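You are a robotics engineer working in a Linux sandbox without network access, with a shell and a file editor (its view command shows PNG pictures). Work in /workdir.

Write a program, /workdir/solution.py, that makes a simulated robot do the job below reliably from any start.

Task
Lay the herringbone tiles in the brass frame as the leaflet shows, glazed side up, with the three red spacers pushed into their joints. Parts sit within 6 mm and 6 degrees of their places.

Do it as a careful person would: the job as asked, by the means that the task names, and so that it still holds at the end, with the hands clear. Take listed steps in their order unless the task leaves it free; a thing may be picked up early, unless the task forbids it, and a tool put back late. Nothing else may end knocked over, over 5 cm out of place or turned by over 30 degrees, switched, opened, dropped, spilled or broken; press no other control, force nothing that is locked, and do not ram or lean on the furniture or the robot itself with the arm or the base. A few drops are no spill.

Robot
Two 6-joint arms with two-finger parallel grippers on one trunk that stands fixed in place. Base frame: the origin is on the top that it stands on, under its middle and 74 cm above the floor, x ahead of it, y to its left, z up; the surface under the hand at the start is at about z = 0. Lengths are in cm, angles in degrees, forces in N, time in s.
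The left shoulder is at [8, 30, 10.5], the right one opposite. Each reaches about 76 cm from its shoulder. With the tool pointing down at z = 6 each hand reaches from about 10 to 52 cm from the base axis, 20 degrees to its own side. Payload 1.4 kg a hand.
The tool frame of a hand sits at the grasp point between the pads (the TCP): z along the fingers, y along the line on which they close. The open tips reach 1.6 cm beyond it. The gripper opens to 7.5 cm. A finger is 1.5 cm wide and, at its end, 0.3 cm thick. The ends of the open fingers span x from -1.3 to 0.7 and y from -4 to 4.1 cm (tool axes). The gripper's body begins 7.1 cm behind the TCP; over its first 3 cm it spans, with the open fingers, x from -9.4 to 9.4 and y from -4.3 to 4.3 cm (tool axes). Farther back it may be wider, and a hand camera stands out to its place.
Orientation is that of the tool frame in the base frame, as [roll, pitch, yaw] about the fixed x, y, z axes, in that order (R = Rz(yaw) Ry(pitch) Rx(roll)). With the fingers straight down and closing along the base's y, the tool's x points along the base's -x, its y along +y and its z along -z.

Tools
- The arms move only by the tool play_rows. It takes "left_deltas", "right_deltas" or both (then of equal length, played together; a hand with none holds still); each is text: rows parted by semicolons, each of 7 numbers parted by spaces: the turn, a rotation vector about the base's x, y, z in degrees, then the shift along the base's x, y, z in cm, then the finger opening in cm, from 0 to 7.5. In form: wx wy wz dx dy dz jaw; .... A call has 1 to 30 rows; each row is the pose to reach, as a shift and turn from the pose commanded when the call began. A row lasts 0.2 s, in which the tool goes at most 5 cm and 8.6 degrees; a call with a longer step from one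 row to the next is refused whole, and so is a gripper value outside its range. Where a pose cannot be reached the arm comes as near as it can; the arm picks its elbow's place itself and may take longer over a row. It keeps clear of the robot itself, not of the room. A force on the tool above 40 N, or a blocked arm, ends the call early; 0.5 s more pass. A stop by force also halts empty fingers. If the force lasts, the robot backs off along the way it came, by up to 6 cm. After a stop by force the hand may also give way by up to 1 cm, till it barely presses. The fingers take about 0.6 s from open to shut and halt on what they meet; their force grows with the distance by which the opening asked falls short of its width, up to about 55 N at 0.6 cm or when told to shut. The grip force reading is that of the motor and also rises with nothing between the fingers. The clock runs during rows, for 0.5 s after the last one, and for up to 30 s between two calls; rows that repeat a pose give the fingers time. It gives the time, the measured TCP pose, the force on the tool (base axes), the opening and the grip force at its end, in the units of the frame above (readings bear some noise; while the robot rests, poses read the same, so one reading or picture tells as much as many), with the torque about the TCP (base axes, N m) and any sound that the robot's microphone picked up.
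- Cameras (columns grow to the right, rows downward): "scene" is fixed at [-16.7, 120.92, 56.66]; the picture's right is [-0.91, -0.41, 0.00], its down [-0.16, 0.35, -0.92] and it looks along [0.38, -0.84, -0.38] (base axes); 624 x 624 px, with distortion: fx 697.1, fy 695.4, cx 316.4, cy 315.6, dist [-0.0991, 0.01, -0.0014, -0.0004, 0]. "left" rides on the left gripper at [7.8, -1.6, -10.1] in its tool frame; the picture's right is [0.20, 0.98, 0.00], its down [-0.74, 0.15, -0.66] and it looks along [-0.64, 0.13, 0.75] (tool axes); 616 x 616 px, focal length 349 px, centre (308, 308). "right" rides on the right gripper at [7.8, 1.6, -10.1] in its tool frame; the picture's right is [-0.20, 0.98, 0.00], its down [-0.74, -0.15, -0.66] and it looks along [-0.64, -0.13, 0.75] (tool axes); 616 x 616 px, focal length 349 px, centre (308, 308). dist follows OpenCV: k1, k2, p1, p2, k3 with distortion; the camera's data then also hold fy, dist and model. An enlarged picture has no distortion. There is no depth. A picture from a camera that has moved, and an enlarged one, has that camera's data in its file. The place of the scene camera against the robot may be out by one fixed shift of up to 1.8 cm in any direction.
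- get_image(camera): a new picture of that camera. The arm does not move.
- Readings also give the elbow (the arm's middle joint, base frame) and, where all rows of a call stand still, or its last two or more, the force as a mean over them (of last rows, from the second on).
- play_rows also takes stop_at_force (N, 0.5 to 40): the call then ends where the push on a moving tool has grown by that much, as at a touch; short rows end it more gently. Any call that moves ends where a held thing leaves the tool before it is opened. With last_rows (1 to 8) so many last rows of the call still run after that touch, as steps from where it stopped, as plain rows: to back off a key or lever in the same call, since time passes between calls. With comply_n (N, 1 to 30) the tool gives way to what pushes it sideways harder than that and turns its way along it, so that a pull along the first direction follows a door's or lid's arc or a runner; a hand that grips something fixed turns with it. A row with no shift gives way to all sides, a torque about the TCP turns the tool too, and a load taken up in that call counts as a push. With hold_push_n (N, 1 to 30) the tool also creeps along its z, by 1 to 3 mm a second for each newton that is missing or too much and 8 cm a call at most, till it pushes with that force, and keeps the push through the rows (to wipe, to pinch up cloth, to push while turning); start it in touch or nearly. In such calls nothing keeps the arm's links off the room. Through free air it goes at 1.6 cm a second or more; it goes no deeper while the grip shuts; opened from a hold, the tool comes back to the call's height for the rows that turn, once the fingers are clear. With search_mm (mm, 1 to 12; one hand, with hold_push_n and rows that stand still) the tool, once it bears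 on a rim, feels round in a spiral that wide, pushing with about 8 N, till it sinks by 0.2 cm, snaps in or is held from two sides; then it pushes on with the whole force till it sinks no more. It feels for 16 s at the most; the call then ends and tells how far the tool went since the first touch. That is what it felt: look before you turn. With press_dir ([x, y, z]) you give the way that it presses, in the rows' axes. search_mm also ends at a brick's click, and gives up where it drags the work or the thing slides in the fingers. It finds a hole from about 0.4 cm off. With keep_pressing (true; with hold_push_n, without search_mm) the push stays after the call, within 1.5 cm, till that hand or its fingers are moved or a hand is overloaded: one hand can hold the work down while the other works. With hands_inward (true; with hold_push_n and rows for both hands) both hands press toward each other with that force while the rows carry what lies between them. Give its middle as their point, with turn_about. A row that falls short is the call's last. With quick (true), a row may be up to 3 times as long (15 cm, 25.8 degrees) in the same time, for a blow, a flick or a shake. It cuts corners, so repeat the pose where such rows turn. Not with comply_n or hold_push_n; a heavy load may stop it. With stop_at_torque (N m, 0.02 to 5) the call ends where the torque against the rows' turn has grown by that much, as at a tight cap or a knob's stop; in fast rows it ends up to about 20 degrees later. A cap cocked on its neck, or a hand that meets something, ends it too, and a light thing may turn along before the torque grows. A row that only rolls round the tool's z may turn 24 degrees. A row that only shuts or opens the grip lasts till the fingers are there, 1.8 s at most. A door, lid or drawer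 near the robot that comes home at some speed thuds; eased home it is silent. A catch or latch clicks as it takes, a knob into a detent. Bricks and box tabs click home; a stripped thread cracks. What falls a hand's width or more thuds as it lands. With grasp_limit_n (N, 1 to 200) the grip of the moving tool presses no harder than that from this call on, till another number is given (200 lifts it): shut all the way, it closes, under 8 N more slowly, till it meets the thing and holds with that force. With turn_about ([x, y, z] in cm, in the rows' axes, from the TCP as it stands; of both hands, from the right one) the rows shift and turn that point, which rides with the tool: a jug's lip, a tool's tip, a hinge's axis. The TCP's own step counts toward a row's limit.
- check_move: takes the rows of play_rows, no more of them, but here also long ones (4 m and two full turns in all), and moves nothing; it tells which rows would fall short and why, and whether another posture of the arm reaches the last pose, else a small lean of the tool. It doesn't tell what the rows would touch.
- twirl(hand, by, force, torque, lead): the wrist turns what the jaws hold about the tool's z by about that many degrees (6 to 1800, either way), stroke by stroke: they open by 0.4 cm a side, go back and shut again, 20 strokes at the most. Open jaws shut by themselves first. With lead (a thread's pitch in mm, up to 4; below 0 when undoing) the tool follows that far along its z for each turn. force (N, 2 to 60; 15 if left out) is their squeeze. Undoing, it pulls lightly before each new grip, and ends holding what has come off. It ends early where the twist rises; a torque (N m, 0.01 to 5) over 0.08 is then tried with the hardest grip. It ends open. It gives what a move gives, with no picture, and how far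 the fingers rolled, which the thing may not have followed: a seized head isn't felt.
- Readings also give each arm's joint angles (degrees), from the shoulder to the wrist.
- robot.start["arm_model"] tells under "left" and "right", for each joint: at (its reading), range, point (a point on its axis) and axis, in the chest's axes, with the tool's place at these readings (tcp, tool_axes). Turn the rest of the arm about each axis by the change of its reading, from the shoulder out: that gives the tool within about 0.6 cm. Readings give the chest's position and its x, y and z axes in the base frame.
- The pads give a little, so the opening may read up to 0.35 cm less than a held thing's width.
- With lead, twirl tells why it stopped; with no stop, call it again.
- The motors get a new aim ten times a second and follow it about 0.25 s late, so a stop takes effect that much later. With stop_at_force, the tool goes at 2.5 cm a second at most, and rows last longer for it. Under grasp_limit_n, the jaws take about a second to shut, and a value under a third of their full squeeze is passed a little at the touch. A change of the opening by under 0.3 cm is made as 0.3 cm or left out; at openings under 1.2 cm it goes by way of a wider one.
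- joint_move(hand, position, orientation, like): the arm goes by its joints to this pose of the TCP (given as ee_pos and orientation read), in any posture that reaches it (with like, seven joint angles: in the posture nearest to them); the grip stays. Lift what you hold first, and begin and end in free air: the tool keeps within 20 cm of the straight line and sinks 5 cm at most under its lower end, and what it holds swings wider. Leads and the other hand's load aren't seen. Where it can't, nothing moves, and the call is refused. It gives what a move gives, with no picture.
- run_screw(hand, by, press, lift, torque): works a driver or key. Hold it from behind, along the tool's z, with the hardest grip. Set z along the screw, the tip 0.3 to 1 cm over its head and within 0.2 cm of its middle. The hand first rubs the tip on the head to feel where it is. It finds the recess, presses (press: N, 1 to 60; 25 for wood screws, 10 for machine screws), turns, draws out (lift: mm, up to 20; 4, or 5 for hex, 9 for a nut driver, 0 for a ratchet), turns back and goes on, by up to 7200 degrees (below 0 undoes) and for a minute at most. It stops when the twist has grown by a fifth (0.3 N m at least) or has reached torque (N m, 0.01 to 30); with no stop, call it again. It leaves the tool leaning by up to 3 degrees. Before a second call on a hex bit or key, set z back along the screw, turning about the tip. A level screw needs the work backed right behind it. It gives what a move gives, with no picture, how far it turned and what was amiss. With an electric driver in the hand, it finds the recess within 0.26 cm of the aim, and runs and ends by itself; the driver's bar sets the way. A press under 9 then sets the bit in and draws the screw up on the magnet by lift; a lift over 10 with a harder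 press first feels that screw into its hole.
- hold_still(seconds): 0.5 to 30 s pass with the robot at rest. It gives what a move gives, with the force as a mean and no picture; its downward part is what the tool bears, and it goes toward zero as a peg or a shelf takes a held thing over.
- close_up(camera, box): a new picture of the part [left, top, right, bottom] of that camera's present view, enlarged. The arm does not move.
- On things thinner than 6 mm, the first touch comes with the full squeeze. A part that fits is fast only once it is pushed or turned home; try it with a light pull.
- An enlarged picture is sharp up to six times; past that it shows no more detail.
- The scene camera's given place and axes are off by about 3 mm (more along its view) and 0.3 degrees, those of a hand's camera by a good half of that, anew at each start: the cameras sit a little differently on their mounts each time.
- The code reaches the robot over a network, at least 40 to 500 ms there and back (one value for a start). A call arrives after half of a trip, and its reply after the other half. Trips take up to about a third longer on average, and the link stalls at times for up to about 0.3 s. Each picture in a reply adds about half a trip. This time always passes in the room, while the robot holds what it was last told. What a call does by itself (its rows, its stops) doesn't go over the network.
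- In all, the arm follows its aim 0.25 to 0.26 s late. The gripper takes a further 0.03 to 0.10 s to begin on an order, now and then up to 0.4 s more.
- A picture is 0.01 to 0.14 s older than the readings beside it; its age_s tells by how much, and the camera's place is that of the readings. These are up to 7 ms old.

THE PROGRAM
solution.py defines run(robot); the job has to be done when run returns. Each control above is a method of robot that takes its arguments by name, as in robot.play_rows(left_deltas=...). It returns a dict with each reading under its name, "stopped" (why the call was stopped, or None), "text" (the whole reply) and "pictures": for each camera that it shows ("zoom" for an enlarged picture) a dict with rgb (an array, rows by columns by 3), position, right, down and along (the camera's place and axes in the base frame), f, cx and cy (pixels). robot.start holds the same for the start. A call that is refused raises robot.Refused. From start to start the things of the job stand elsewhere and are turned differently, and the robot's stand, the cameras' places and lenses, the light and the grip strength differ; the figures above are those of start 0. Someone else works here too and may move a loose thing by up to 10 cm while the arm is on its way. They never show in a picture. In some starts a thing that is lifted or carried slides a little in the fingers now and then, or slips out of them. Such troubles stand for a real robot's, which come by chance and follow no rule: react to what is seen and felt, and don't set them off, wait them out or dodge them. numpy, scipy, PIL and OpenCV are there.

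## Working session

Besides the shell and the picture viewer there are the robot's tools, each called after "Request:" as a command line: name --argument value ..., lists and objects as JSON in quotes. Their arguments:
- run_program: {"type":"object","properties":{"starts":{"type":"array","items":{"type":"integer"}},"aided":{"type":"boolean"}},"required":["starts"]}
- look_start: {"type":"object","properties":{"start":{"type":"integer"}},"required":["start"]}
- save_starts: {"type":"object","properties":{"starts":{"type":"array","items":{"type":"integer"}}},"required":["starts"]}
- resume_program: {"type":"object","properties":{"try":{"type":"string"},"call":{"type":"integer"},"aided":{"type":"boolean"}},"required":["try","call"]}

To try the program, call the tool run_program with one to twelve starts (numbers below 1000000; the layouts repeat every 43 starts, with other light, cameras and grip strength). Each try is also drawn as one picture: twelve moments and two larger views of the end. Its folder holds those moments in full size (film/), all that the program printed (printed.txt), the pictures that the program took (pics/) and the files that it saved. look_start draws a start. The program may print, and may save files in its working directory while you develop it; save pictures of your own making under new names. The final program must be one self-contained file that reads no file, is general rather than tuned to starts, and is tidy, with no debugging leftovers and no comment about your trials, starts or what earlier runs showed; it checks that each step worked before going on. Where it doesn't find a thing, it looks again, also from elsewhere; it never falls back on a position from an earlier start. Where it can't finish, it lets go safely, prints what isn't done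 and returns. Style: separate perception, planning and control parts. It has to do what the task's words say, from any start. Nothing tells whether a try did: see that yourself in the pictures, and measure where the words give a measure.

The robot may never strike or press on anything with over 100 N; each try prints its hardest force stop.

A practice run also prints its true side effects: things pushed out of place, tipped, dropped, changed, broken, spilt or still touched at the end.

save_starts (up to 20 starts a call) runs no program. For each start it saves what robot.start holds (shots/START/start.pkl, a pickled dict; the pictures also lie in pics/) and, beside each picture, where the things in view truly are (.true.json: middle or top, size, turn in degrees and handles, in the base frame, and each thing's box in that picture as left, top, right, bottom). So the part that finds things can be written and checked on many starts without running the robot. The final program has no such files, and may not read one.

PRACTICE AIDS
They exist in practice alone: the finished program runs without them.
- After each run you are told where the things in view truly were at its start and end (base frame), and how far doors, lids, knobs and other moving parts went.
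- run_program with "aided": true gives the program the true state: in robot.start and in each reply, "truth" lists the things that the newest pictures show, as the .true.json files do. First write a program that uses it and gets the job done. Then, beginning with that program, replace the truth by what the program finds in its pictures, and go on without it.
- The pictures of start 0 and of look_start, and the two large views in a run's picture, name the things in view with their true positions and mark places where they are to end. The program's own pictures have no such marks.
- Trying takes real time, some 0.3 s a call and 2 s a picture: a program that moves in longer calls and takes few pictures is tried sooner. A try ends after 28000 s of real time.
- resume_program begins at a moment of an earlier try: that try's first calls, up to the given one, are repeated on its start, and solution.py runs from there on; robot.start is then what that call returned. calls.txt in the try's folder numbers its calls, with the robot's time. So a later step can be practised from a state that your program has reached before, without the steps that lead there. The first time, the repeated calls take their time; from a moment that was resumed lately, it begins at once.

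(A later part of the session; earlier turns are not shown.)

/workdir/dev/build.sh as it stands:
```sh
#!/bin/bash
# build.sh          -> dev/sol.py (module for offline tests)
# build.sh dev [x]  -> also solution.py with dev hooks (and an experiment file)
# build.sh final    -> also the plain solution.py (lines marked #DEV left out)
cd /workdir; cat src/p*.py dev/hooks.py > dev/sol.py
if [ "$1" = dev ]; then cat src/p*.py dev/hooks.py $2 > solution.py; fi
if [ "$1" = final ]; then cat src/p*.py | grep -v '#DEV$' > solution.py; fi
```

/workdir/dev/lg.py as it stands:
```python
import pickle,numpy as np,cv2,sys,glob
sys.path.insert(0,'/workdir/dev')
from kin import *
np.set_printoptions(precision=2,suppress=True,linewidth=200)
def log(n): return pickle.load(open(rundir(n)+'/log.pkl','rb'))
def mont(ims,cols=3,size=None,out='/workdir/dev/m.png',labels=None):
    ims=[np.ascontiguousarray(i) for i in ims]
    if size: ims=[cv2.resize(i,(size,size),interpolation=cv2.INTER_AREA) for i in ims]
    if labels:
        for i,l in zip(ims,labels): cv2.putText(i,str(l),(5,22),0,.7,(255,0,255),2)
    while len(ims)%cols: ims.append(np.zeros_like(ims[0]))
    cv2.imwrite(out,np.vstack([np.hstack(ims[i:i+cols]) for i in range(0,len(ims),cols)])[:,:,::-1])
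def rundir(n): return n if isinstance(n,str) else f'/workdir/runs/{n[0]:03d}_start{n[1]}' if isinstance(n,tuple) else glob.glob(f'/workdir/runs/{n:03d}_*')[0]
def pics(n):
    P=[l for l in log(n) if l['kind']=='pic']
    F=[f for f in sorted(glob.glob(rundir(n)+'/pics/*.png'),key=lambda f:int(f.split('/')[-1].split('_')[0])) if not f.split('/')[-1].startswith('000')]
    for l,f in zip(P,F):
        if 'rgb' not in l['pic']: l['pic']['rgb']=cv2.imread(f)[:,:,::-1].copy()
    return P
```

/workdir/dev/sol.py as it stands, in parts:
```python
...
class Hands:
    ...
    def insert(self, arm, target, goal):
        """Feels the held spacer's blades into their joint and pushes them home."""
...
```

```bash
cd /workdir && ls runs/030_start1001 && ls runs/030_start1001/pics | tail -8
```

```text
calls.txt
film
film.png
pics
printed.txt
solution.py
983_zoom.json
983_zoom.png
986_left.json
986_left.png
987_zoom.json
987_zoom.png
999_left.json
999_left.png
```

```bash
cd /workdir && md5sum solution.py final_v1.py runs/03[01]_*/solution.py | awk '{print $1}' | sort | uniq -c
cat > dev/uscore.py <<'EOF'
import numpy as np
# end truth copied from run_program's replies: (frame x, y), then 3 long teal, 2 square teal, 3 long white, 2 square white, 3 spacers
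R={
1001:((35,-5),"32.5 -4.9 -89;37.6 -10.2 90;27.4 0.1 -90;42.8 2.5 180;42.6 -12.5 -1;30.1 -12.6 0;35.1 2.6 180;40.3 -2.6 179;42.7 -7.6 -90;27.4 -7.5 0;40.2 0 -2;30 -10.1 -1;35.1 -5.1 -91"),
2002:((35,-25),"37.6 -30.1 91;32.5 -25 91;27.5 -19.9 -90;42.7 -17.4 1;42.6 -32.6 90;40.2 -22.5 -1;30.1 -32.7 -180;35.1 -17.4 0;27.4 -27.5 -2;42.6 -27.6 91;29.9 -30.2 1;35 -25 -91;40.2 -20 -1"),
3003:((35,25),"27.5 29.8 91;37.5 19.9 -90;32.5 25 90;42.7 32.7 0;42.5 17.3 0;40.1 27.6 -1;30 17.3 179;35 32.7 -180;27.4 22.4 90;42.5 22.3 180;35 25.2 -90;40.1 30.2 0;29.9 19.9 -1"),
4004:((35,5),"37.7 -0.1 92;27.5 10 90;32.5 5 -90;42.8 -2.7 -180;42.7 12.6 0;40.2 7.5 -1;35 12.6 -179;30.1 -2.7 -1;42.6 2.4 0;27.3 2.5 2;35.1 5 -89;29.9 -0.1 -3;40.1 10.1 -1"),
5005:((35,-25),"37.6 -30.1 -90;27.4 -19.8 90;32.4 -25 -90;42.7 -17.3 90;42.6 -32.5 -90;30 -32.7 180;40.2 -22.4 1;35 -17.4 1;42.7 -27.4 90;27.3 -27.4 1;35.1 -25 -90;29.9 -30.1 0;40.1 -19.8 1"),
6006:((35,5),"32.3 5 90;37.5 -0.1 -89;27.4 10.1 -91;42.7 -2.5 92;42.8 12.6 -90;40 7.5 -1;35.2 12.7 -180;30 -2.7 0;27.3 2.5 -90;42.7 2.4 90;34.9 5.1 -91;29.8 -0.1 -1;40.2 10 -2"),
7007:((35,25),"32.5 25 -90;27.5 30 91;37.6 19.9 -90;42.5 17.3 90;42.7 32.7 90;40.1 27.6 -1;35 32.7 1;30 17.4 0;27.3 22.5 -1;42.8 22.4 -90;40.1 30.2 -1;29.8 20 -1;35 25.1 -90"),
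8008:((35,15),"32.4 15 -91;37.5 9.8 89;27.5 20 -90;42.8 22.7 -90;42.5 7.3 -89;40.2 17.5 179;29.9 7.2 1;34.9 22.7 0;42.7 12.4 178;27.2 12.4 0;40.3 20.1 0;29.8 9.8 1;35 15 -91"),
9009:((35,-25),"32.4 -25 90;37.5 -30.1 89;27.3 -19.9 90;42.7 -32.5 180;42.6 -17.3 -2;40.2 -22.3 -3;34.9 -17.2 1;29.9 -32.6 0;42.6 -27.4 -180;27.3 -27.5 179;29.8 -30 0;35 -24.6 -93;40 -19.7 -2"),
10010:((35,-5),"32.4 -5.1 91;37.6 -10.1 -90;27.4 0 90;42.8 2.6 90;42.6 -12.6 -177;35.1 2.5 0;40.1 -2.5 0;30.1 -12.8 180;42.7 -7.6 179;27.4 -7.6 90;35 -5 -90;30 -10.2 -1;40.2 0 0"),
11011:((35,-25),"27.4 -19.7 -89;37.5 -30.1 89;32.6 -24.8 91;42.7 -17.3 -89;42.4 -32.5 180;40.2 -22.5 -180;29.9 -32.7 -179;35 -17.4 -180;42.7 -27.4 -91;27.4 -27.4 -90;40.1 -19.9 0;35.1 -25 -90;30.1 -29.9 0"),
12012:((20,0),"17.5 -0.1 90;22.6 -5.1 -90;12.4 5.1 -89;27.6 -7.5 178;27.7 7.6 -3;15 -7.7 179;19.8 7.6 -179;25.2 2.6 -180;12.4 -2.5 180;27.7 -2.6 90;15 -5.1 -1;24.9 5.1 3;20.1 0 -91"),
}
G=[([(2.55,-5.1,90),(-2.55,0,90),(-7.65,5.1,90)],180),([(7.65,7.65,0),(7.65,-7.65,0)],90),
   ([(0,7.65,0),(5.1,2.55,0),(-5.1,-7.65,0)],180),([(7.65,-2.55,0),(-7.65,-2.55,0)],90),([(5.1,5.1,0),(-5.1,-5.1,0),(0,0,-90)],360)]
for s,(c,t) in R.items():
    rows=[np.array(r.split(),float) for r in t.split(';')]; k=0; D=[];A=[]
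    for goals,per in G:
        got=rows[k:k+len(goals)]; k+=len(goals)
        for g in goals:
            r=min(got,key=lambda r:np.hypot(*(r[:2]-c-g[:2])))
            D.append(np.hypot(*(r[:2]-c-g[:2]))); A.append(abs((r[2]-g[2]+per/2)%per-per/2))
    print(s,'layout',s%43,'max %.2f cm %.0f deg'%(max(D),max(A)),'OK' if max(D)<.6 and max(A)<6 else 'FAIL')
EOF
python dev/uscore.py; head -3 runs/031_start8008/calls.txt; for d in runs/03[01]_*; do echo $d $(awk '{print $3" "$4}' $d/calls.txt | sort | uniq -c | tr '\n' ' '); done
```

```text
     14 74938f33a555c5ac1ff2829aa6d2ce37
1001 layout 12 max 0.25 cm 2 deg OK
2002 layout 24 max 0.21 cm 2 deg OK
3003 layout 36 max 0.34 cm 1 deg OK
4004 layout 5 max 0.21 cm 3 deg OK
5005 layout 17 max 0.16 cm 1 deg OK
6006 layout 29 max 0.21 cm 2 deg OK
7007 layout 41 max 0.18 cm 1 deg OK
8008 layout 10 max 0.20 cm 2 deg OK
9009 layout 22 max 0.40 cm 3 deg OK
10010 layout 34 max 0.25 cm 3 deg OK
11011 layout 3 max 0.29 cm 1 deg OK
12012 layout 15 max 0.21 cm 3 deg OK
1 1.4 s play_rows
2 5.1 s play_rows
3 8.4 s play_rows
runs/030_start1001 43 s close_up 191 s get_image 729 s play_rows
runs/030_start2002 32 s close_up 163 s get_image 534 s play_rows
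runs/030_start3003 51 s close_up 156 s get_image 602 s play_rows
runs/030_start4004 29 s close_up 158 s get_image 546 s play_rows
runs/030_start5005 30 s close_up 156 s get_image 501 s play_rows
runs/030_start6006 37 s close_up 155 s get_image 558 s play_rows
runs/031_start10010 47 s close_up 197 s get_image 673 s play_rows
runs/031_start11011 41 s close_up 178 s get_image 615 s play_rows
runs/031_start12012 34 s close_up 126 s get_image 460 s play_rows
runs/031_start7007 35 s close_up 146 s get_image 483 s play_rows
runs/031_start8008 51 s close_up 336 s get_image 1075 s play_rows
runs/031_start9009 40 s close_up 259 s get_image 760 s play_rows
```

View /workdir/runs/031_start8008/film.png

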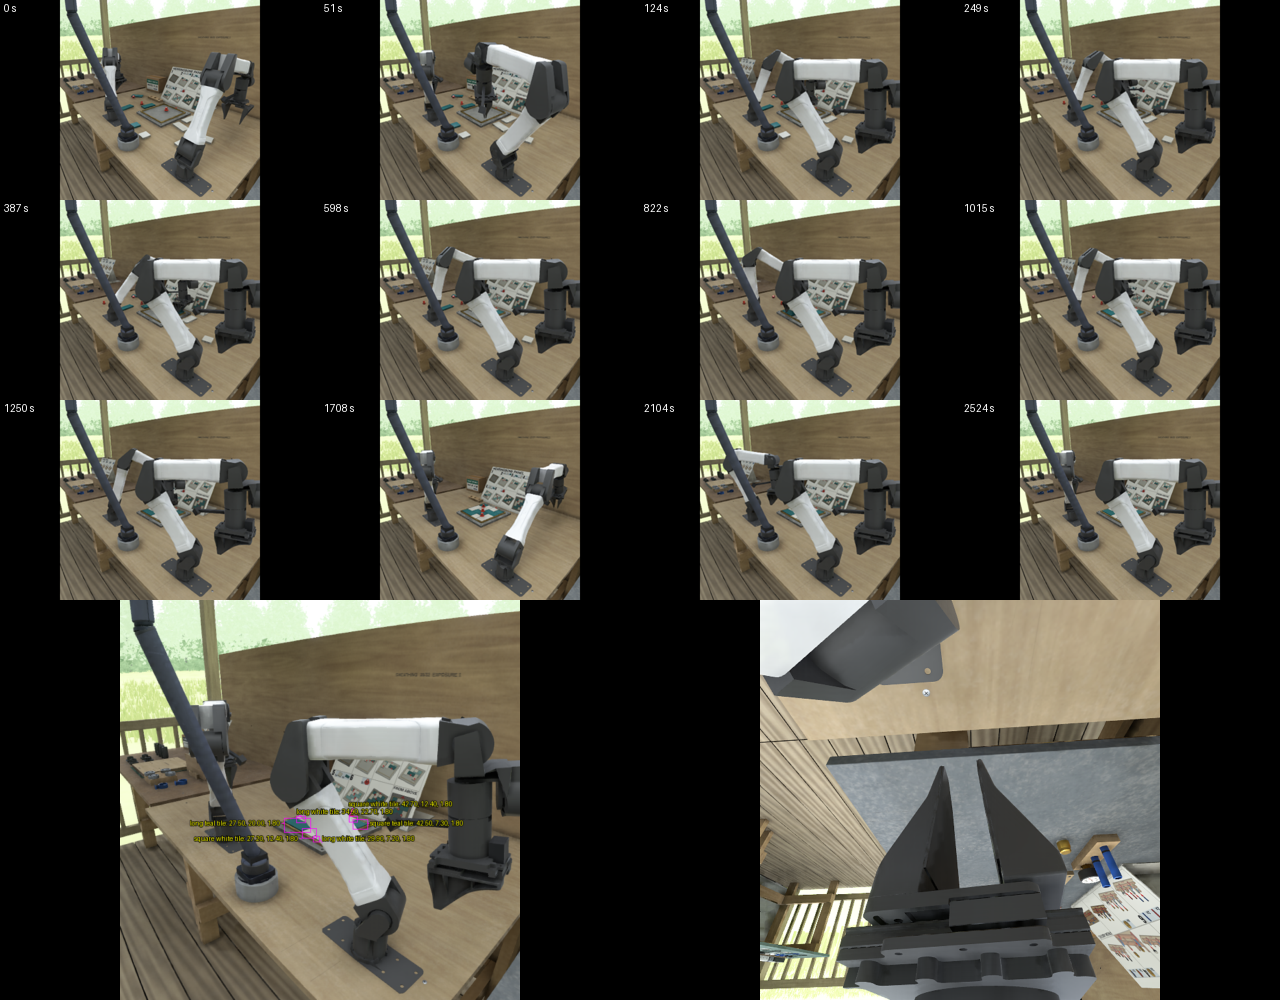

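```bash
cd /workdir && cat > dev/mont.py <<'EOF'
import sys,glob,os,cv2,numpy as np
def pics(d):
    fs=[f for f in glob.glob(d+'/pics/*.png')]
    return sorted(fs,key=lambda f:int(os.path.basename(f).split('_')[0]))
def mont(fs,out,size=200,cols=8,labels=None):
    ims=[]
    for k,f in enumerate(fs):
        im=cv2.resize(cv2.imread(f),(size,size),interpolation=cv2.INTER_AREA)
        cv2.putText(im,labels[k] if labels else os.path.basename(f)[:-4],(3,13),0,0.45,(0,255,255),1); ims.append(im)
    while len(ims)%cols: ims.append(np.zeros_like(ims[0]))
    cv2.imwrite(out,np.vstack([np.hstack(ims[i:i+cols]) for i in range(0,len(ims),cols)]))
if __name__=='__main__':
    fs=pics(sys.argv[1]); print(len(fs),[os.path.basename(f) for f in fs[-3:]])
    a,b,st=map(int,sys.argv[2].split(':'))
    mont(fs[a:b:st],'/workdir/dev/m.png')
EOF
python dev/mont.py runs/031_start8008 230:400:3
```

```text
390 ['1525_left.png', '1526_zoom.png', '1530_left.png']
```

View /workdir/dev/m.png

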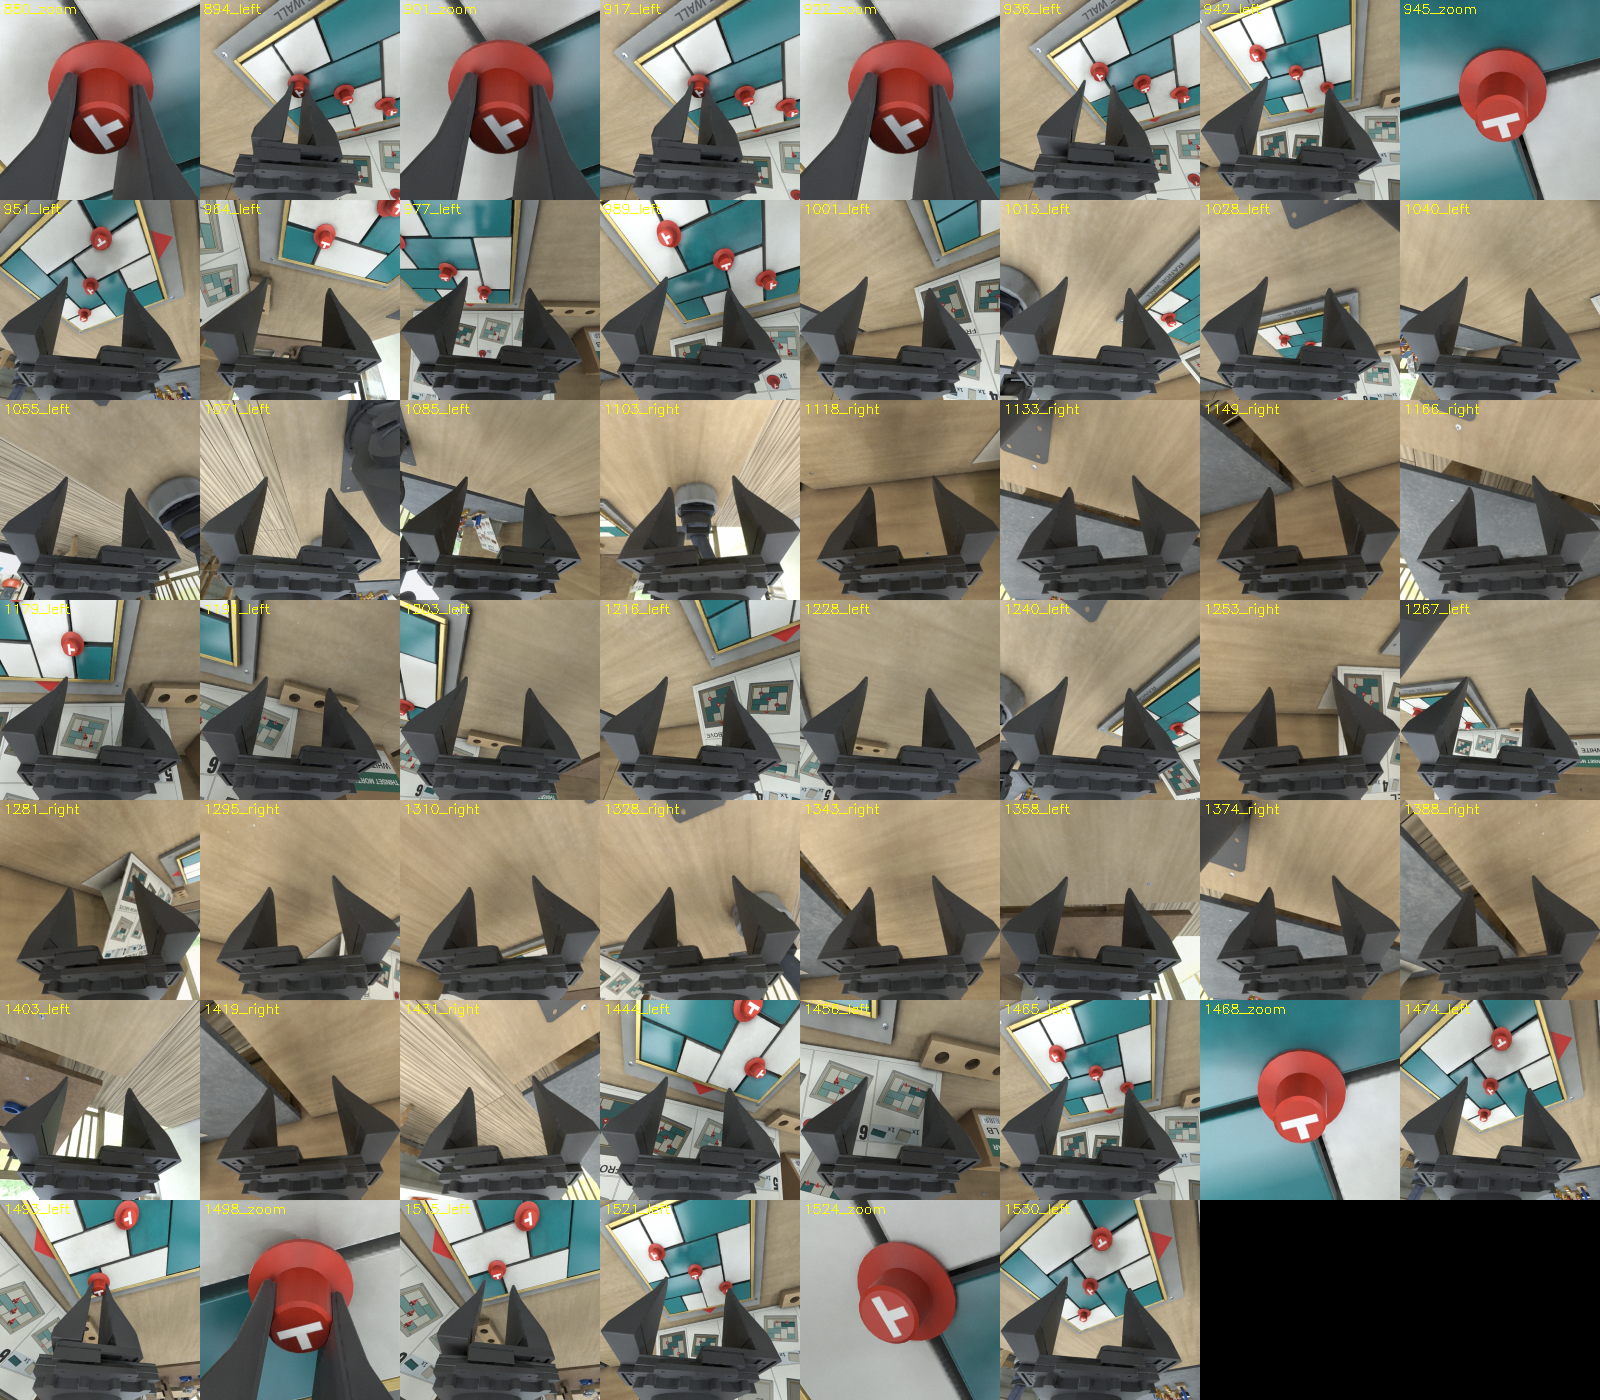

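```bash
cd /workdir && python - <<'EOF'
import sys; sys.path.insert(0,'dev')
from mont import *
fs=pics('runs/031_start8008')
n=lambda f:int(os.path.basename(f).split('_')[0])
sel=[f for f in fs if 940<=n(f)<=966 or 1462<=n(f)<=1490]
print([os.path.basename(f) for f in sel])
mont(sel,'dev/m.png',size=260,cols=6)
EOF
rm -rf dev/__pycache__/mont*
```

```text
['941_left.png', '942_left.png', '943_zoom.png', '944_left.png', '945_zoom.png', '946_left.png', '947_zoom.png', '951_left.png', '955_left.png', '959_left.png', '964_left.png', '1464_left.png', '1465_left.png', '1466_zoom.png', '1467_left.png', '1468_zoom.png', '1469_left.png', '1470_zoom.png', '1474_left.png', '1479_left.png', '1480_zoom.png']
```

View /workdir/dev/m.png

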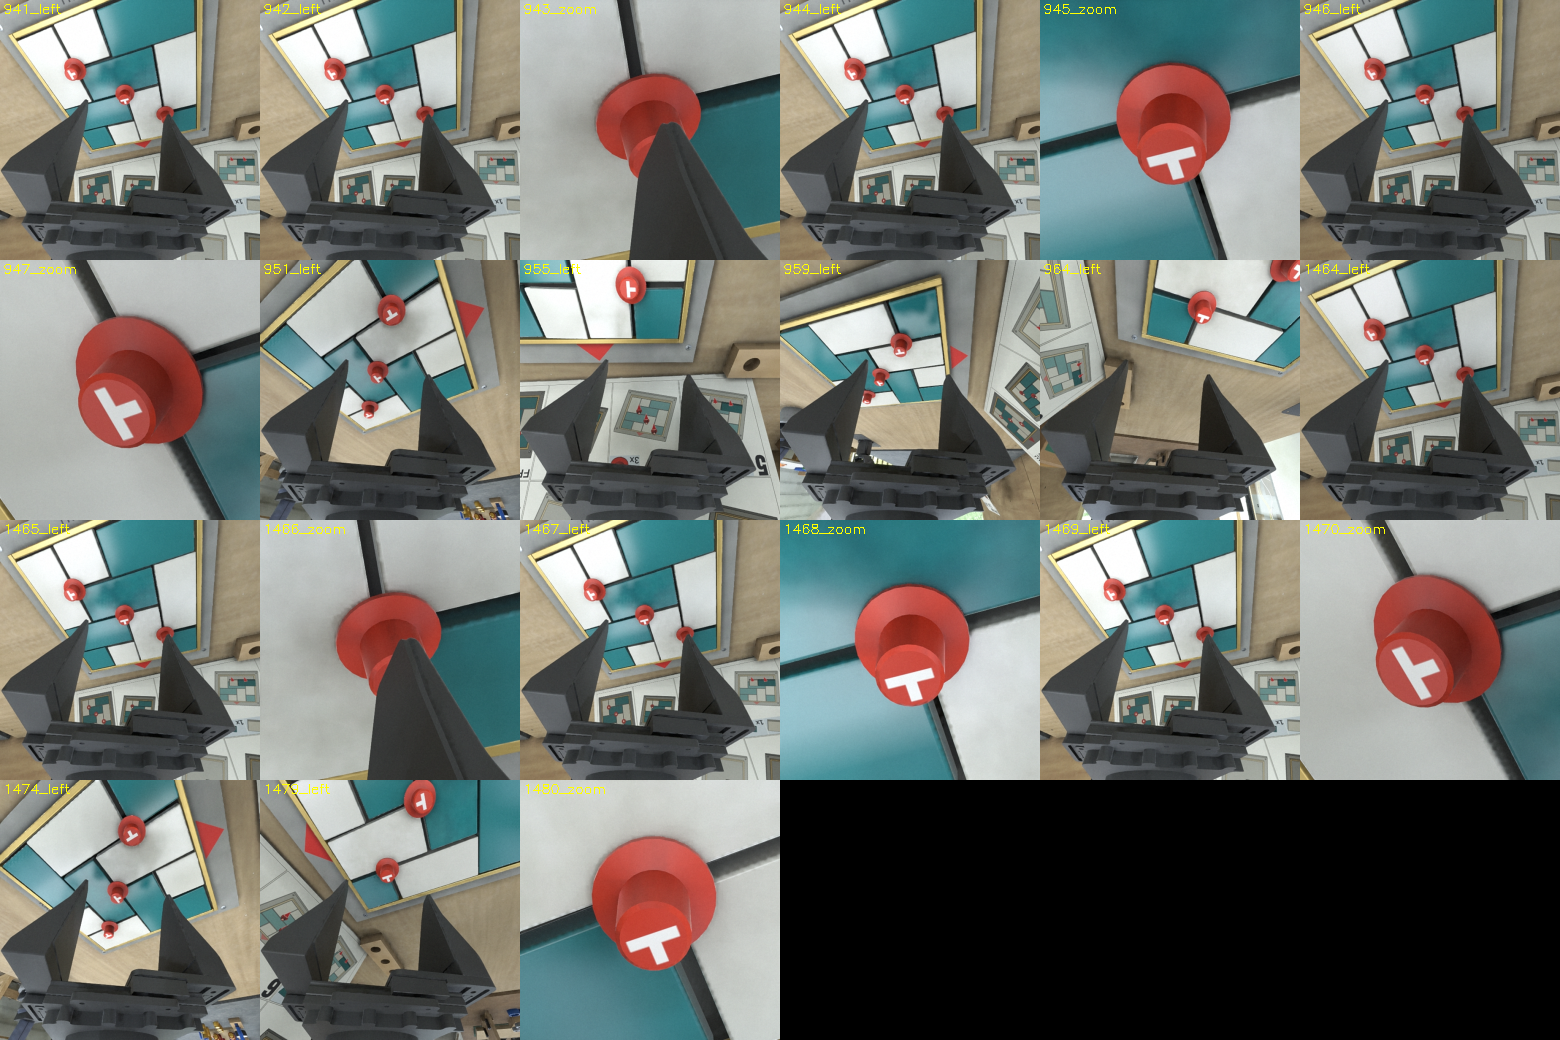

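```bash
cd /workdir && sed -n 60,345p src/p5_world.py
```

```text
    def ground(self, point):
        """The height of whatever a spacer would stand on at a place."""
        return heights(self.floor + [box for tile in self.tiles for box in tile.boxes()], point)

    def take_off(self, thing):
        """Takes a thing off the map; what it may have hidden counts as not yet seen."""
        self.unseen |= norm((TABLE_CELLS - thing.middle)[:, :2]) < 5
        if thing in self.spacers:
            self.spacers.remove(thing)
        elif thing in self.tiles:
            self.belief.remove(thing)

    def lose(self, thing, point):
        """Notes that a thing is no longer where it was, but likely near a point."""
        self.take_off(thing)
        self.lost_at = point
        self.unseen |= norm(TABLE_CELLS[:, :2] - point[:2]) < 15

    def put_on(self, thing, doubt=(0.5, 5.0)):
        """Enters a thing that has been let go at its pose, give or take a shift and a turn."""
        if isinstance(thing, Spacer):
            self.spacers.append(thing)
            return
        thing.pose = flat_pose(*thing.pose.p[:2], TILE_THICK + heights(self.board, thing.pose.p), thing.pose.yaw)
        thing.settled = False
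        for neighbour in self.tiles:
            self.belief.loosen(neighbour, spread(0.05, 0.5, 0, 0) * (norm(neighbour.pose.p - thing.pose.p) < 11))
        self.belief.add(thing, spread(*doubt))

    def disturb(self, thing, doubt=(0.5, 5.0)):
        """Notes that a thing has been touched."""
        if thing in self.spacers:
            thing.measured = False
        elif thing in self.tiles:
            self.take_off(thing)
            self.put_on(thing, doubt)

    def survey(self, pictures):
        """Builds the map from pictures of the whole table; tells whether the frame is in it."""
        self.belief, self.frame, self.fixtures, self.spacers = Belief(), None, [], []
        for picture in pictures:
            self.digest(picture)
        if not self.find_large_things([self.predict(picture) for picture in pictures]):
            return False
        self.belief = Belief(self.belief.calibration)
        self.belief.add(self.frame, spread(2.0, 3.0))
        for picture in pictures + pictures:
            self.digest(picture)
        self.find_large_things([self.predict(picture) for picture in pictures])
        for tile in self.tiles:
            self.belief.loosen(tile, spread(0.1, 1.0, 0, 0))
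        self.surveyed = True
        return True

    def find_large_things(self, views):
        if self.frame is None:
            pose, score = find_large_thing(views, FRAME_LOOK, [])
            if score < 0.35:
                return False
            self.frame = Frame(towards_arrow(views, pose))
        known = (self.frame.boxes(margin=0.3)
                 + [box for tile in self.tiles if tile.sightings > 1 for box in tile.boxes()])
        self.fixtures = []
        for look, boxes, least in ((LEAFLET_LOOK, LEAFLET_BOXES, 0.4), (CARTON_LOOK, CARTON_BOXES, 0.4),
                                   (RACK_LOOK, RACK_BOXES, 0.18)):
            pose, score = find_large_thing(views, look, known + self.fixtures,
                                           self.frame.pose.p if look is RACK_LOOK else None)
            if score > least:
                self.fixtures += [Box(pose @ box.pose, box.half) for box in boxes]
        return True

    def predict(self, picture):
        return view_of(picture, self.belief.calibration[picture.side].true_pose(picture.q))

    def digest(self, picture, held=None):
        """Brings the map up to date with a picture; gives its view and the things seen in it."""
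        guess = self.predict(picture)
        carried = held.boxes(guess.tool @ held.pose, 0.15) if held else []
        blockers = self.fixtures + carried
        bodies = self.belief.bodies
        near = [body for body, doubt in zip(bodies, self.belief.doubts(picture.side, picture.q, bodies))
                if (doubt < 1.3 or body is self.frame) and in_sight(guess, body)]
        steps, fitted, pinned, result = self.fit(guess, [body for body in near if body.settled], {}, blockers)
        view = view_of(picture, guess.tool.nudged(steps.get(None, np.zeros(6))))
        fresh = [tile for tile in near if not tile.settled and self.bring_to_rest(view, tile, fitted, blockers)]
        astray = [tile for tile in near
                  if tile not in fitted + fresh + [self.frame] and not stays(view, tile, blockers)]
        wanted = too_few([tile for tile in self.tiles if tile not in astray] + [held])
        new = self.discover(view, fitted + fresh, steps, blockers, wanted)
        if fresh + new:
            steps, fitted, pinned, result = self.fit(guess, fitted + fresh + new, steps, blockers)
        view = view_of(picture, guess.tool.nudged(steps.get(None, np.zeros(6))))
        before = self.frame.pose if self.frame else None
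        if result:
            self.belief.absorb(*result)
        for tile in new:
            if tile not in fitted:
                self.belief.remove(tile)
        twins = self.merge_twins(fitted, [tile for tile in new if tile in fitted])
        fitted, seen = ([twins.get(body, body) for body in group] for group in (fitted, pinned))
        for body in seen:
            body.sightings, body.misses, body.settled = body.sightings + 1, 0, True
        self.forget_missing(view, [body for body in near if body not in fitted], fitted, blockers)
        if self.frame:
            self.note_coverage(view, blockers)
            self.drift(self.frame.pose @ before.inverse)
            seen += self.note_spacers(view, held.boxes(view.tool @ held.pose, 0.4) if held else [])
        return view, seen

    def note_coverage(self, view, blockers):
        around = TABLE_CELLS[:, None] + grid([-3.5, 0, 3.5], [-3.5, 0, 3.5], [0])
        pixels, depth = view.camera.project(around)
        shown = (sample(view.picture.clear.astype(np.uint8), pixels, 0) * (depth > 2)).all(1)
        for box in blockers:
            shown &= ~box.hides(view.camera.pose.p, TABLE_CELLS + UP)
        self.unseen &= ~(shown & plain_view(view.camera, TABLE_CELLS))

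    def drift(self, move):
        """Keeps the things outside the filter in their places relative to the frame."""
        for thing in self.fixtures + self.spacers:
            thing.pose = move @ thing.pose

    def fit(self, view, bodies, steps, blockers):
        """Fits bodies to a picture.

        Gives their steps, those that it agrees with, those that it pins down and the filter's update.
        """
        picture = view.picture
        while bodies:
            link, covariance = self.belief.relate(picture.side, picture.q, bodies)
            start = np.concatenate([steps.get(part, np.zeros(6)) for part in [None] + bodies])
            fit = fit_edges(picture, view.tool, bodies, covariance, start, REACHES, picture.clear, blockers)
            found = dict(zip([None] + bodies, fit.step.reshape(-1, 6)))
            camera = picture.camera(view.tool.nudged(found[None]))
            verdicts = {body: body.judge(support, picture, camera, body.pose.nudged(found[body]), blockers)
                        for body, support in zip(bodies, fit.support)}
            if all(verdict.agrees for verdict in verdicts.values()):
                pinned = [body for body in bodies if verdicts[body].pinned]
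                return found, bodies, pinned, (link, covariance, fit.step, fit.covariance)
            bodies = [body for body in bodies if verdicts[body].agrees]
        return {}, [], [], None

    def bring_to_rest(self, view, tile, seen, blockers):
        """Sets a new or touched tile to the way that it lies in a view; tells whether there is one."""
        twins = [old for old in self.tiles if old not in seen and old.like(tile)
                 and norm((old.pose.p - tile.pose.p)[:2]) < 2]
        supports = [box for other in self.tiles if other not in twins for box in other.boxes()]
        pose = find_rest(view, tile, self.board, supports + self.floor[:-1], blockers,
                         not any(old.slot for old in twins if old is not tile))
        if pose is not None:
            tile.pose = pose
            self.belief.loosen(tile, spread(0.2, 1.0, 0.3, 3.0) * (pose.tilt > 1))
        return pose is not None

    def discover(self, view, seen, steps, blockers, wanted):
        """Adds the tiles that seem to lie where the picture has colour that nothing explains.

        In the frame, where neighbours can look like one tile, only the wanted kinds are sought.
        """
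        picture, camera, colours = view.picture, view.camera, view.picture.colours
        explained = [box for body in seen if body is not self.frame
                     for box in body.boxes(body.pose.nudged(steps.get(body, np.zeros(6))), 0.1)]
        unknown = covered(view, explained + blockers) | ~picture.clear | grow(colours["red"], 2)
        board = covered(view, self.frame.boxes(margin=0.2) if self.frame else [])
        masks = {"teal": colours["teal"], "white": np.where(board, colours["bright"], colours["white"])}

        def face_level(pixel):
            return TILE_THICK + heights(self.board, camera.on_level(pixel, LAID_TOP))

        new = []
        for colour, mask in masks.items():
            for tile in find_tiles(camera, colour, mask, unknown, face_level):
                raised = tile.pose.p[2] > TILE_THICK + 0.1
                if self.bench.distance(tile.pose.p) > 0 or (raised and not (self.surveyed and str(tile) in wanted)):
                    continue
                if not plain_view(camera, tile.pose.p) and any(
                        old.sightings > 1 and not old.like(tile) and overlap(old, tile) for old in self.tiles):
                    continue
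                if raised or wood_around(picture, camera, tile, unknown | board) > (0.3 if self.frame else 0.75):
                    self.belief.add(tile, spread(8.0, 30.0))
                    if not self.surveyed or (self.bring_to_rest(view, tile, seen + new, blockers) and not any(
                            old.slot and not old.like(tile) and overlap(tile, old) for old in self.tiles)):
                        new.append(tile)
                    else:
                        self.belief.remove(tile)
        return new

    def merge_twins(self, seen, new):
        """Joins newly found tiles with the known ones that they are; gives the known one for each."""
        twins = {}
        while True:
            pairs = [(self.belief.surprise(old, tile), old, tile) for tile in new if tile not in twins
                     for old in self.tiles if old.like(tile) and old not in [*seen, *twins.values()]]
            surprise, old, tile = min(pairs, key=lambda pair: pair[0], default=(np.inf, None, None))
            if surprise > self.SAME_TILE:
                return twins
            self.belief.merge(old, tile)
            twins[tile] = old

    def forget_missing(self, view, unseen, seen, blockers):
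        """Drops tiles from the map whose place the pictures show to be bare, or taken by another."""
        others = blockers + [box for body in seen for box in body.boxes()]
        for tile in [body for body in unseen if body is not self.frame and plain_view(view.camera, body.pose.p)]:
            shown, share = colour_share(view.picture, view.camera, tile, tile.pose, tile.colour, others)
            if shown > 0.5 and share < 0.4:
                bare = colour_share(view.picture, view.camera, tile, tile.pose, "wood", others)[1] > 0.5
                tile.misses += 3 if bare else 1
            if tile.misses >= 3:
                self.lose(tile, tile.pose.p)
        for tile in [tile for tile in self.tiles if tile not in seen]:
            if any(overlap(tile, other) or (tile.like(other) and norm(tile.pose.p - other.pose.p) < 1.0)
                   for other in seen if other is not self.frame):
                self.belief.remove(tile)

    def arrow(self, view):
        mask = np.zeros(view.picture.raw.shape[:2], np.uint8)
        fill_hull(mask, view.camera, self.frame.pose.apply(ARROW_CORNERS))
        return grow(mask, 2)

    def note_spacers(self, view, carried):
        """Follows the red blobs that have a spacer's size; gives the spacers that show."""
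        picture, camera = view.picture, view.camera
        unknown = ~picture.clear | covered(view, carried) | self.arrow(view)
        seen = []
        for blob in blobs(picture.colours["red"] & ~unknown, 14):
            centre = blob.mean(0)
            middle = camera.on_level(centre, 1.5 + self.ground(camera.on_level(centre, 2.6)))
            distance, depth = norm(middle - camera.pose.p), camera.project(middle)[1]
            area = len(blob) * depth ** 3 / distance / camera.f ** 2
            if not (1.5 < area < 11 and self.bench.distance(middle) < 0 and camera.elevation(middle) > 13):
                continue
            if any(box.hides(camera.pose.p, middle) for box in self.fixtures) or any(
                    norm(decoy - middle) < 2.5 for decoy in self.decoys):
                continue
            misses = {spacer: norm(np.cross(spacer.middle - camera.pose.p, camera.rays(centre)))
                      for spacer in self.spacers if spacer not in seen and norm(spacer.middle - middle) < 5}
            spacer = min(misses, key=misses.get, default=None)
            if spacer is None or misses[spacer] > 1.9:
                spacer = Spacer(Pose(middle - Spacer.MIDDLE))
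                self.spacers.append(spacer)
            spacer.sighted(middle, min(area, 5.0) ** 2 / distance ** 4)
            seen.append(spacer)
        for spacer in [spacer for spacer in self.spacers if spacer not in seen]:
            if self.shows_empty(view, spacer.middle, unknown):
                self.lose(spacer, spacer.middle)
        return seen

    def shows_empty(self, view, middle, unknown):
        """Whether a place is in plain view with nothing red about it."""
        points = middle + grid(*[[-0.9, 0, 0.9]] * 3)
        pixels, depth = view.camera.project(points)
        return (depth.min() > 2 and depth.max() < 50 and view.camera.elevation(middle) > 20
                and sample((~unknown).astype(np.uint8), pixels, 0).all()
                and not any(box.hides(view.camera.pose.p, middle + UP * 0.5) for box in self.fixtures)
                and sample(view.picture.colours["red"].astype(np.uint8), pixels, 0).mean() < 0.1)

    def measure_spacer(self, spacer, view):
        """Finds a resting spacer's full pose in an enlarged view; tells whether it is one."""
        unknown = ~view.picture.clear | self.arrow(view)
        foot = spacer.middle + grid([-1.4, 0, 1.4], [-1.4, 0, 1.4], [-0.8])
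        loose = [box for tile in self.tiles if not tile.slot for box in tile.boxes(margin=0.15)]
        screens = [box for box in loose + self.fixtures if box.hides(view.camera.pose.p, foot).any()]
        screened = unknown | (covered(view, screens) & ~view.picture.colours["red"])
        for hidden in [unknown] + [screened] * bool(screens):
            sight = SpacerSight(view.picture, view.camera, spacer.middle, hidden)
            if not sight.shown:
                break
            cost, pose = sight.refine(spacer.pose, 10) if spacer.turn_known else (np.inf, None)
            if cost > Spacer.GOOD_FIT:
                cost, pose = sight.search()
            if cost < Spacer.FAIR_FIT and -0.8 < pose.apply(spacer.hull)[:, 2].min() < 3.2:
                spacer.pose, spacer.measured, spacer.turn_known = pose, True, len(sight.mark) > 10
                return True
        return False


def view_of(picture, tool):
    return View(picture, tool, picture.camera(tool))


def covered(view, boxes):
    """The part of a view that some boxes take up."""
    mask = np.zeros(view.picture.raw.shape[:2], np.uint8)
    for box in boxes:
        fill_hull(mask, view.camera, box.corners)
    return mask > 0
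```

```bash
cd /workdir
cp -r src src_v22 && dev/build.sh dev
```

```text
(no output)
```

Request:
run_program --starts '[8008,9009]' --aided true

```text
start 8008: the program ran to its end; ended at 1421 s after 933 calls; force stops 0; side effects: none; picture: runs/032_start8008/film.png
truly, at the start (base frame, cm): long teal tile middle [21.8, 40.5, 0.6], turned 9.0 degrees; long teal tile middle [35.8, 32.4, 0.6], turned 175.0 degrees; long teal tile middle [42.3, 57.6, 0.6], turned -50.0 degrees; square teal tile middle [12.2, 13.5, 0.6], turned -95.0 degrees; long white tile middle [31.0, -5.1, 0.6], turned 81.0 degrees; long white tile middle [21.4, -16.5, 0.6], turned -3.0 degrees; long white tile middle [41.8, -2.4, 0.6], turned -3.0 degrees; square white tile middle [10.1, 1.3, 0.6], turned 85.0 degrees; square white tile middle [31.5, -22.8, 0.6], turned 15.0 degrees; red tile spacer middle [38.4, 15.2, 2.7], turned -27.0 degrees; red tile spacer middle [37.4, 55.9, 1.4], turned 111.0 degrees; red tile spacer middle [34.3, 38.9, 1.2], turned 145.0 degrees; toe kick clip middle [14.6, 99.9, 1.2], turned -84.0 degrees; toe kick clip middle [5.1, 100.0, 1.2], turned -90.0 degrees
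truly, at the end (base frame, cm): long teal tile middle [32.4, 15.1, 1.8], turned -89.0 degrees; long teal tile middle [37.6, 9.9, 1.8], turned 89.0 degrees; long teal tile middle [27.4, 19.9, 1.8], turned -90.0 degrees; square teal tile middle [42.8, 22.6, 1.8], turned -90.0 degrees; square teal tile middle [42.6, 7.3, 1.8], turned -89.0 degrees; long white tile middle [40.1, 17.6, 1.8], turned 179.0 degrees; long white tile middle [30.0, 7.4, 1.8], turned 2.0 degrees; long white tile middle [35.1, 22.7, 1.8], turned 0.0 degrees; square white tile middle [42.7, 12.4, 1.8], turned -89.0 degrees; square white tile middle [27.4, 12.5, 1.8], turned -1.0 degrees; red tile spacer middle [40.2, 20.1, 3.0], turned -2.0 degrees; red tile spacer middle [29.9, 9.9, 3.0], turned 2.0 degrees; red tile spacer middle [34.9, 15.0, 3.0], turned -88.0 degrees
Done: the ten tiles are laid and the three spacers are in their joints.
calls 933 pictures 267 cpu 108 setbacks 1 nudges 9

start 9009: the program ran to its end; ended at 1145 s after 957 calls; force stops 0; side effects: none; picture: runs/032_start9009/film.png
truly, at the start (base frame, cm): long teal tile middle [37.8, 2.3, 0.6], turned 153.0 degrees; long teal tile middle [17.3, -2.4, 0.6], turned 3.0 degrees; long teal tile middle [16.1, 17.7, 0.6], turned 74.0 degrees; square teal tile middle [59.6, -2.4, 0.6], turned -132.0 degrees; square teal tile middle [41.0, 11.1, 0.6], turned -178.0 degrees; long white tile middle [9.3, -48.5, 0.6], turned -120.0 degrees; long white tile middle [28.3, -55.9, 0.6], turned 14.0 degrees; long white tile middle [18.6, -65.8, 0.6], turned -10.0 degrees; square white tile middle [45.4, -44.0, 0.6], turned 131.0 degrees; square white tile middle [42.2, -57.8, 0.6], turned -168.0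 degrees; red tile spacer middle [37.5, 21.0, 1.4], turned 119.0 degrees; red tile spacer middle [52.5, 7.6, 1.4], turned -54.0 degrees; red tile spacer middle [34.5, -25.8, 2.7], turned 128.0 degrees; leaflet middle [64.1, -30.1, 13.3], turned -88.0 degrees; thinset carton middle [67.0, 21.0, 7.0], turned -82.0 degrees; toe kick clip middle [14.6, 59.9, 1.2], turned -84.0 degrees
truly, at the end (base frame, cm): long teal tile middle [32.5, -25.0, 1.8], turned 92.0 degrees; long teal tile middle [37.6, -30.0, 1.8], turned 90.0 degrees; long teal tile middle [27.4, -20.0, 1.8], turned 90.0 degrees; square teal tile middle [42.6, -32.5, 1.8], turned -180.0 degrees; square teal tile middle [42.7, -17.3, 1.8], turned -1.0 degrees; long white tile middle [40.1, -22.3, 1.8], turned -1.0 degrees; long white tile middle [35.0, -17.3, 1.8], turned 0.0 degrees; long white tile middle [30.0, -32.7, 1.8], turned 0.0 degrees; square white tile middle [42.7, -27.4, 1.8], turned 180.0 degrees; square white tile middle [27.3, -27.6, 1.8], turned -177.0 degrees; red tile spacer middle [30.0, -30.2, 3.0], turned -1.0 degrees; red tile spacer middle [35.0, -24.8, 3.0], turned -89.0 degrees; red tile spacer middle [40.1, -19.8, 3.0], turned 0.0 degrees; toe kick clip middle [14.6, 59.9, 1.2], turned -84.0 degrees; toe kick clip middle [5.1, 60.0, 1.2], turned -90.0 degrees
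Done: the ten tiles are laid and the three spacers are in their joints.
calls 957 pictures 258 cpu 114 setbacks 0 nudges 8
```

```bash
cd /workdir && cp final_v1.py solution.py; cd dev && OMP_NUM_THREADS=1 python score.py 32 2>&1 | cut -c1-200 | tail -30; grep -v "insert: \|slide\|lay:\|pick:\|held " ../runs/032_start8008/notes.txt | tail -25 | cut -c1-170
```

```text
032_start8008 t=1420 calls 933 pics 267 nudges 9 staged 2 fetch 1 search 0 pecks 3
    OK   tiles 10 (max 0.21 cm 2.0 deg) spacers 3 (max 0.10 cm 2.0 deg tilt 0 z [3. 3. 3.])
      [146 p46] the square white tile doesn't show between the fingers
032_start9009 t=1145 calls 957 pics 258 nudges 8 staged 5 fetch 1 search 0 pecks 7
    OK   tiles 10 (max 0.16 cm 3.0 deg) spacers 3 (max 0.20 cm 1.0 deg tilt 0 z [3. 3. 3.])
[721 p199] STEP 25
[721 p199] NUDGE square teal tile [ 0.02 -0.02  0.01 -0.03 -0.21  0.03] [ 0.03  0.05 -0.01  0.03  0.21 -0.11] 0.006317967078000662
[735 p202] slid [ 0.02  0.   -0.01] of [0.03 0.05 0.  ] turn -0.33065103115812633
[735 p202] nudged [ 0.04 -0.01  0.   -0.03 -0.23 -0.3 ]
[735 p202] STEP 26
[739 p204] plan spacer [12.28 58.76  0.76] 32 left 15 3.4 2.05 True [39.13 20.62  2.31] 2.1
[773 p212] PLACED spacer [ 0.07 -0.12 -0.06 -0.02 -0.87 -2.12]
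[773 p212] STEP 27
[773 p212] NUDGE long teal tile [ 0.33 -0.11  0.04 -0.21  0.1  -0.71] [-0.07 -0.25 -0.04  0.1   0.22  0.99] 0.014342891569093272
[810 p227] slid [-0.07 -0.31 -0.04] of [-0.07 -0.25  0.  ] turn -0.11291066339022393
[810 p227] nudged [ 0.02 -0.04  0.   -0.23  0.06 -0.81]
[810 p227] STEP 28
[810 p227] NUDGE long white tile [-0.11 -0.01  0.04 -0.06 -0.17 -0.96] [ 0.09 -0.   -0.04  0.06  0.17  0.35] 0.6
[824 p231] slid [ 0.05  0.06 -0.04] of [ 0.09 -0.    0.  ] turn 0.14451367239638557
[824 p231] nudged [-0.06  0.05  0.01 -0.06 -0.22 -0.82]
[824 p231] STEP 29
[828 p233] STEP 30
[833 p235] plan spacer [32.78 39.14  0.64] 31 left -15 3.4 2.13 True [34.06 15.42  2.32] 2.5
[873 p245] PLACED spacer [-0.07  0.04  0.04 -0.13 -0.66  1.69]
[873 p245] STEP 31
[878 p247] STEP 32
[883 p249] plan spacer [35.84 56.81  0.98] 46 left 0 3.4 0.06 True [29.07 10.16  2.33] 0.1
[920 p259] PLACED spacer [-0.    0.03 -0.01  0.03 -0.74  1.76]
[920 p259] STEP 33
[930 p266] STEP 34
```

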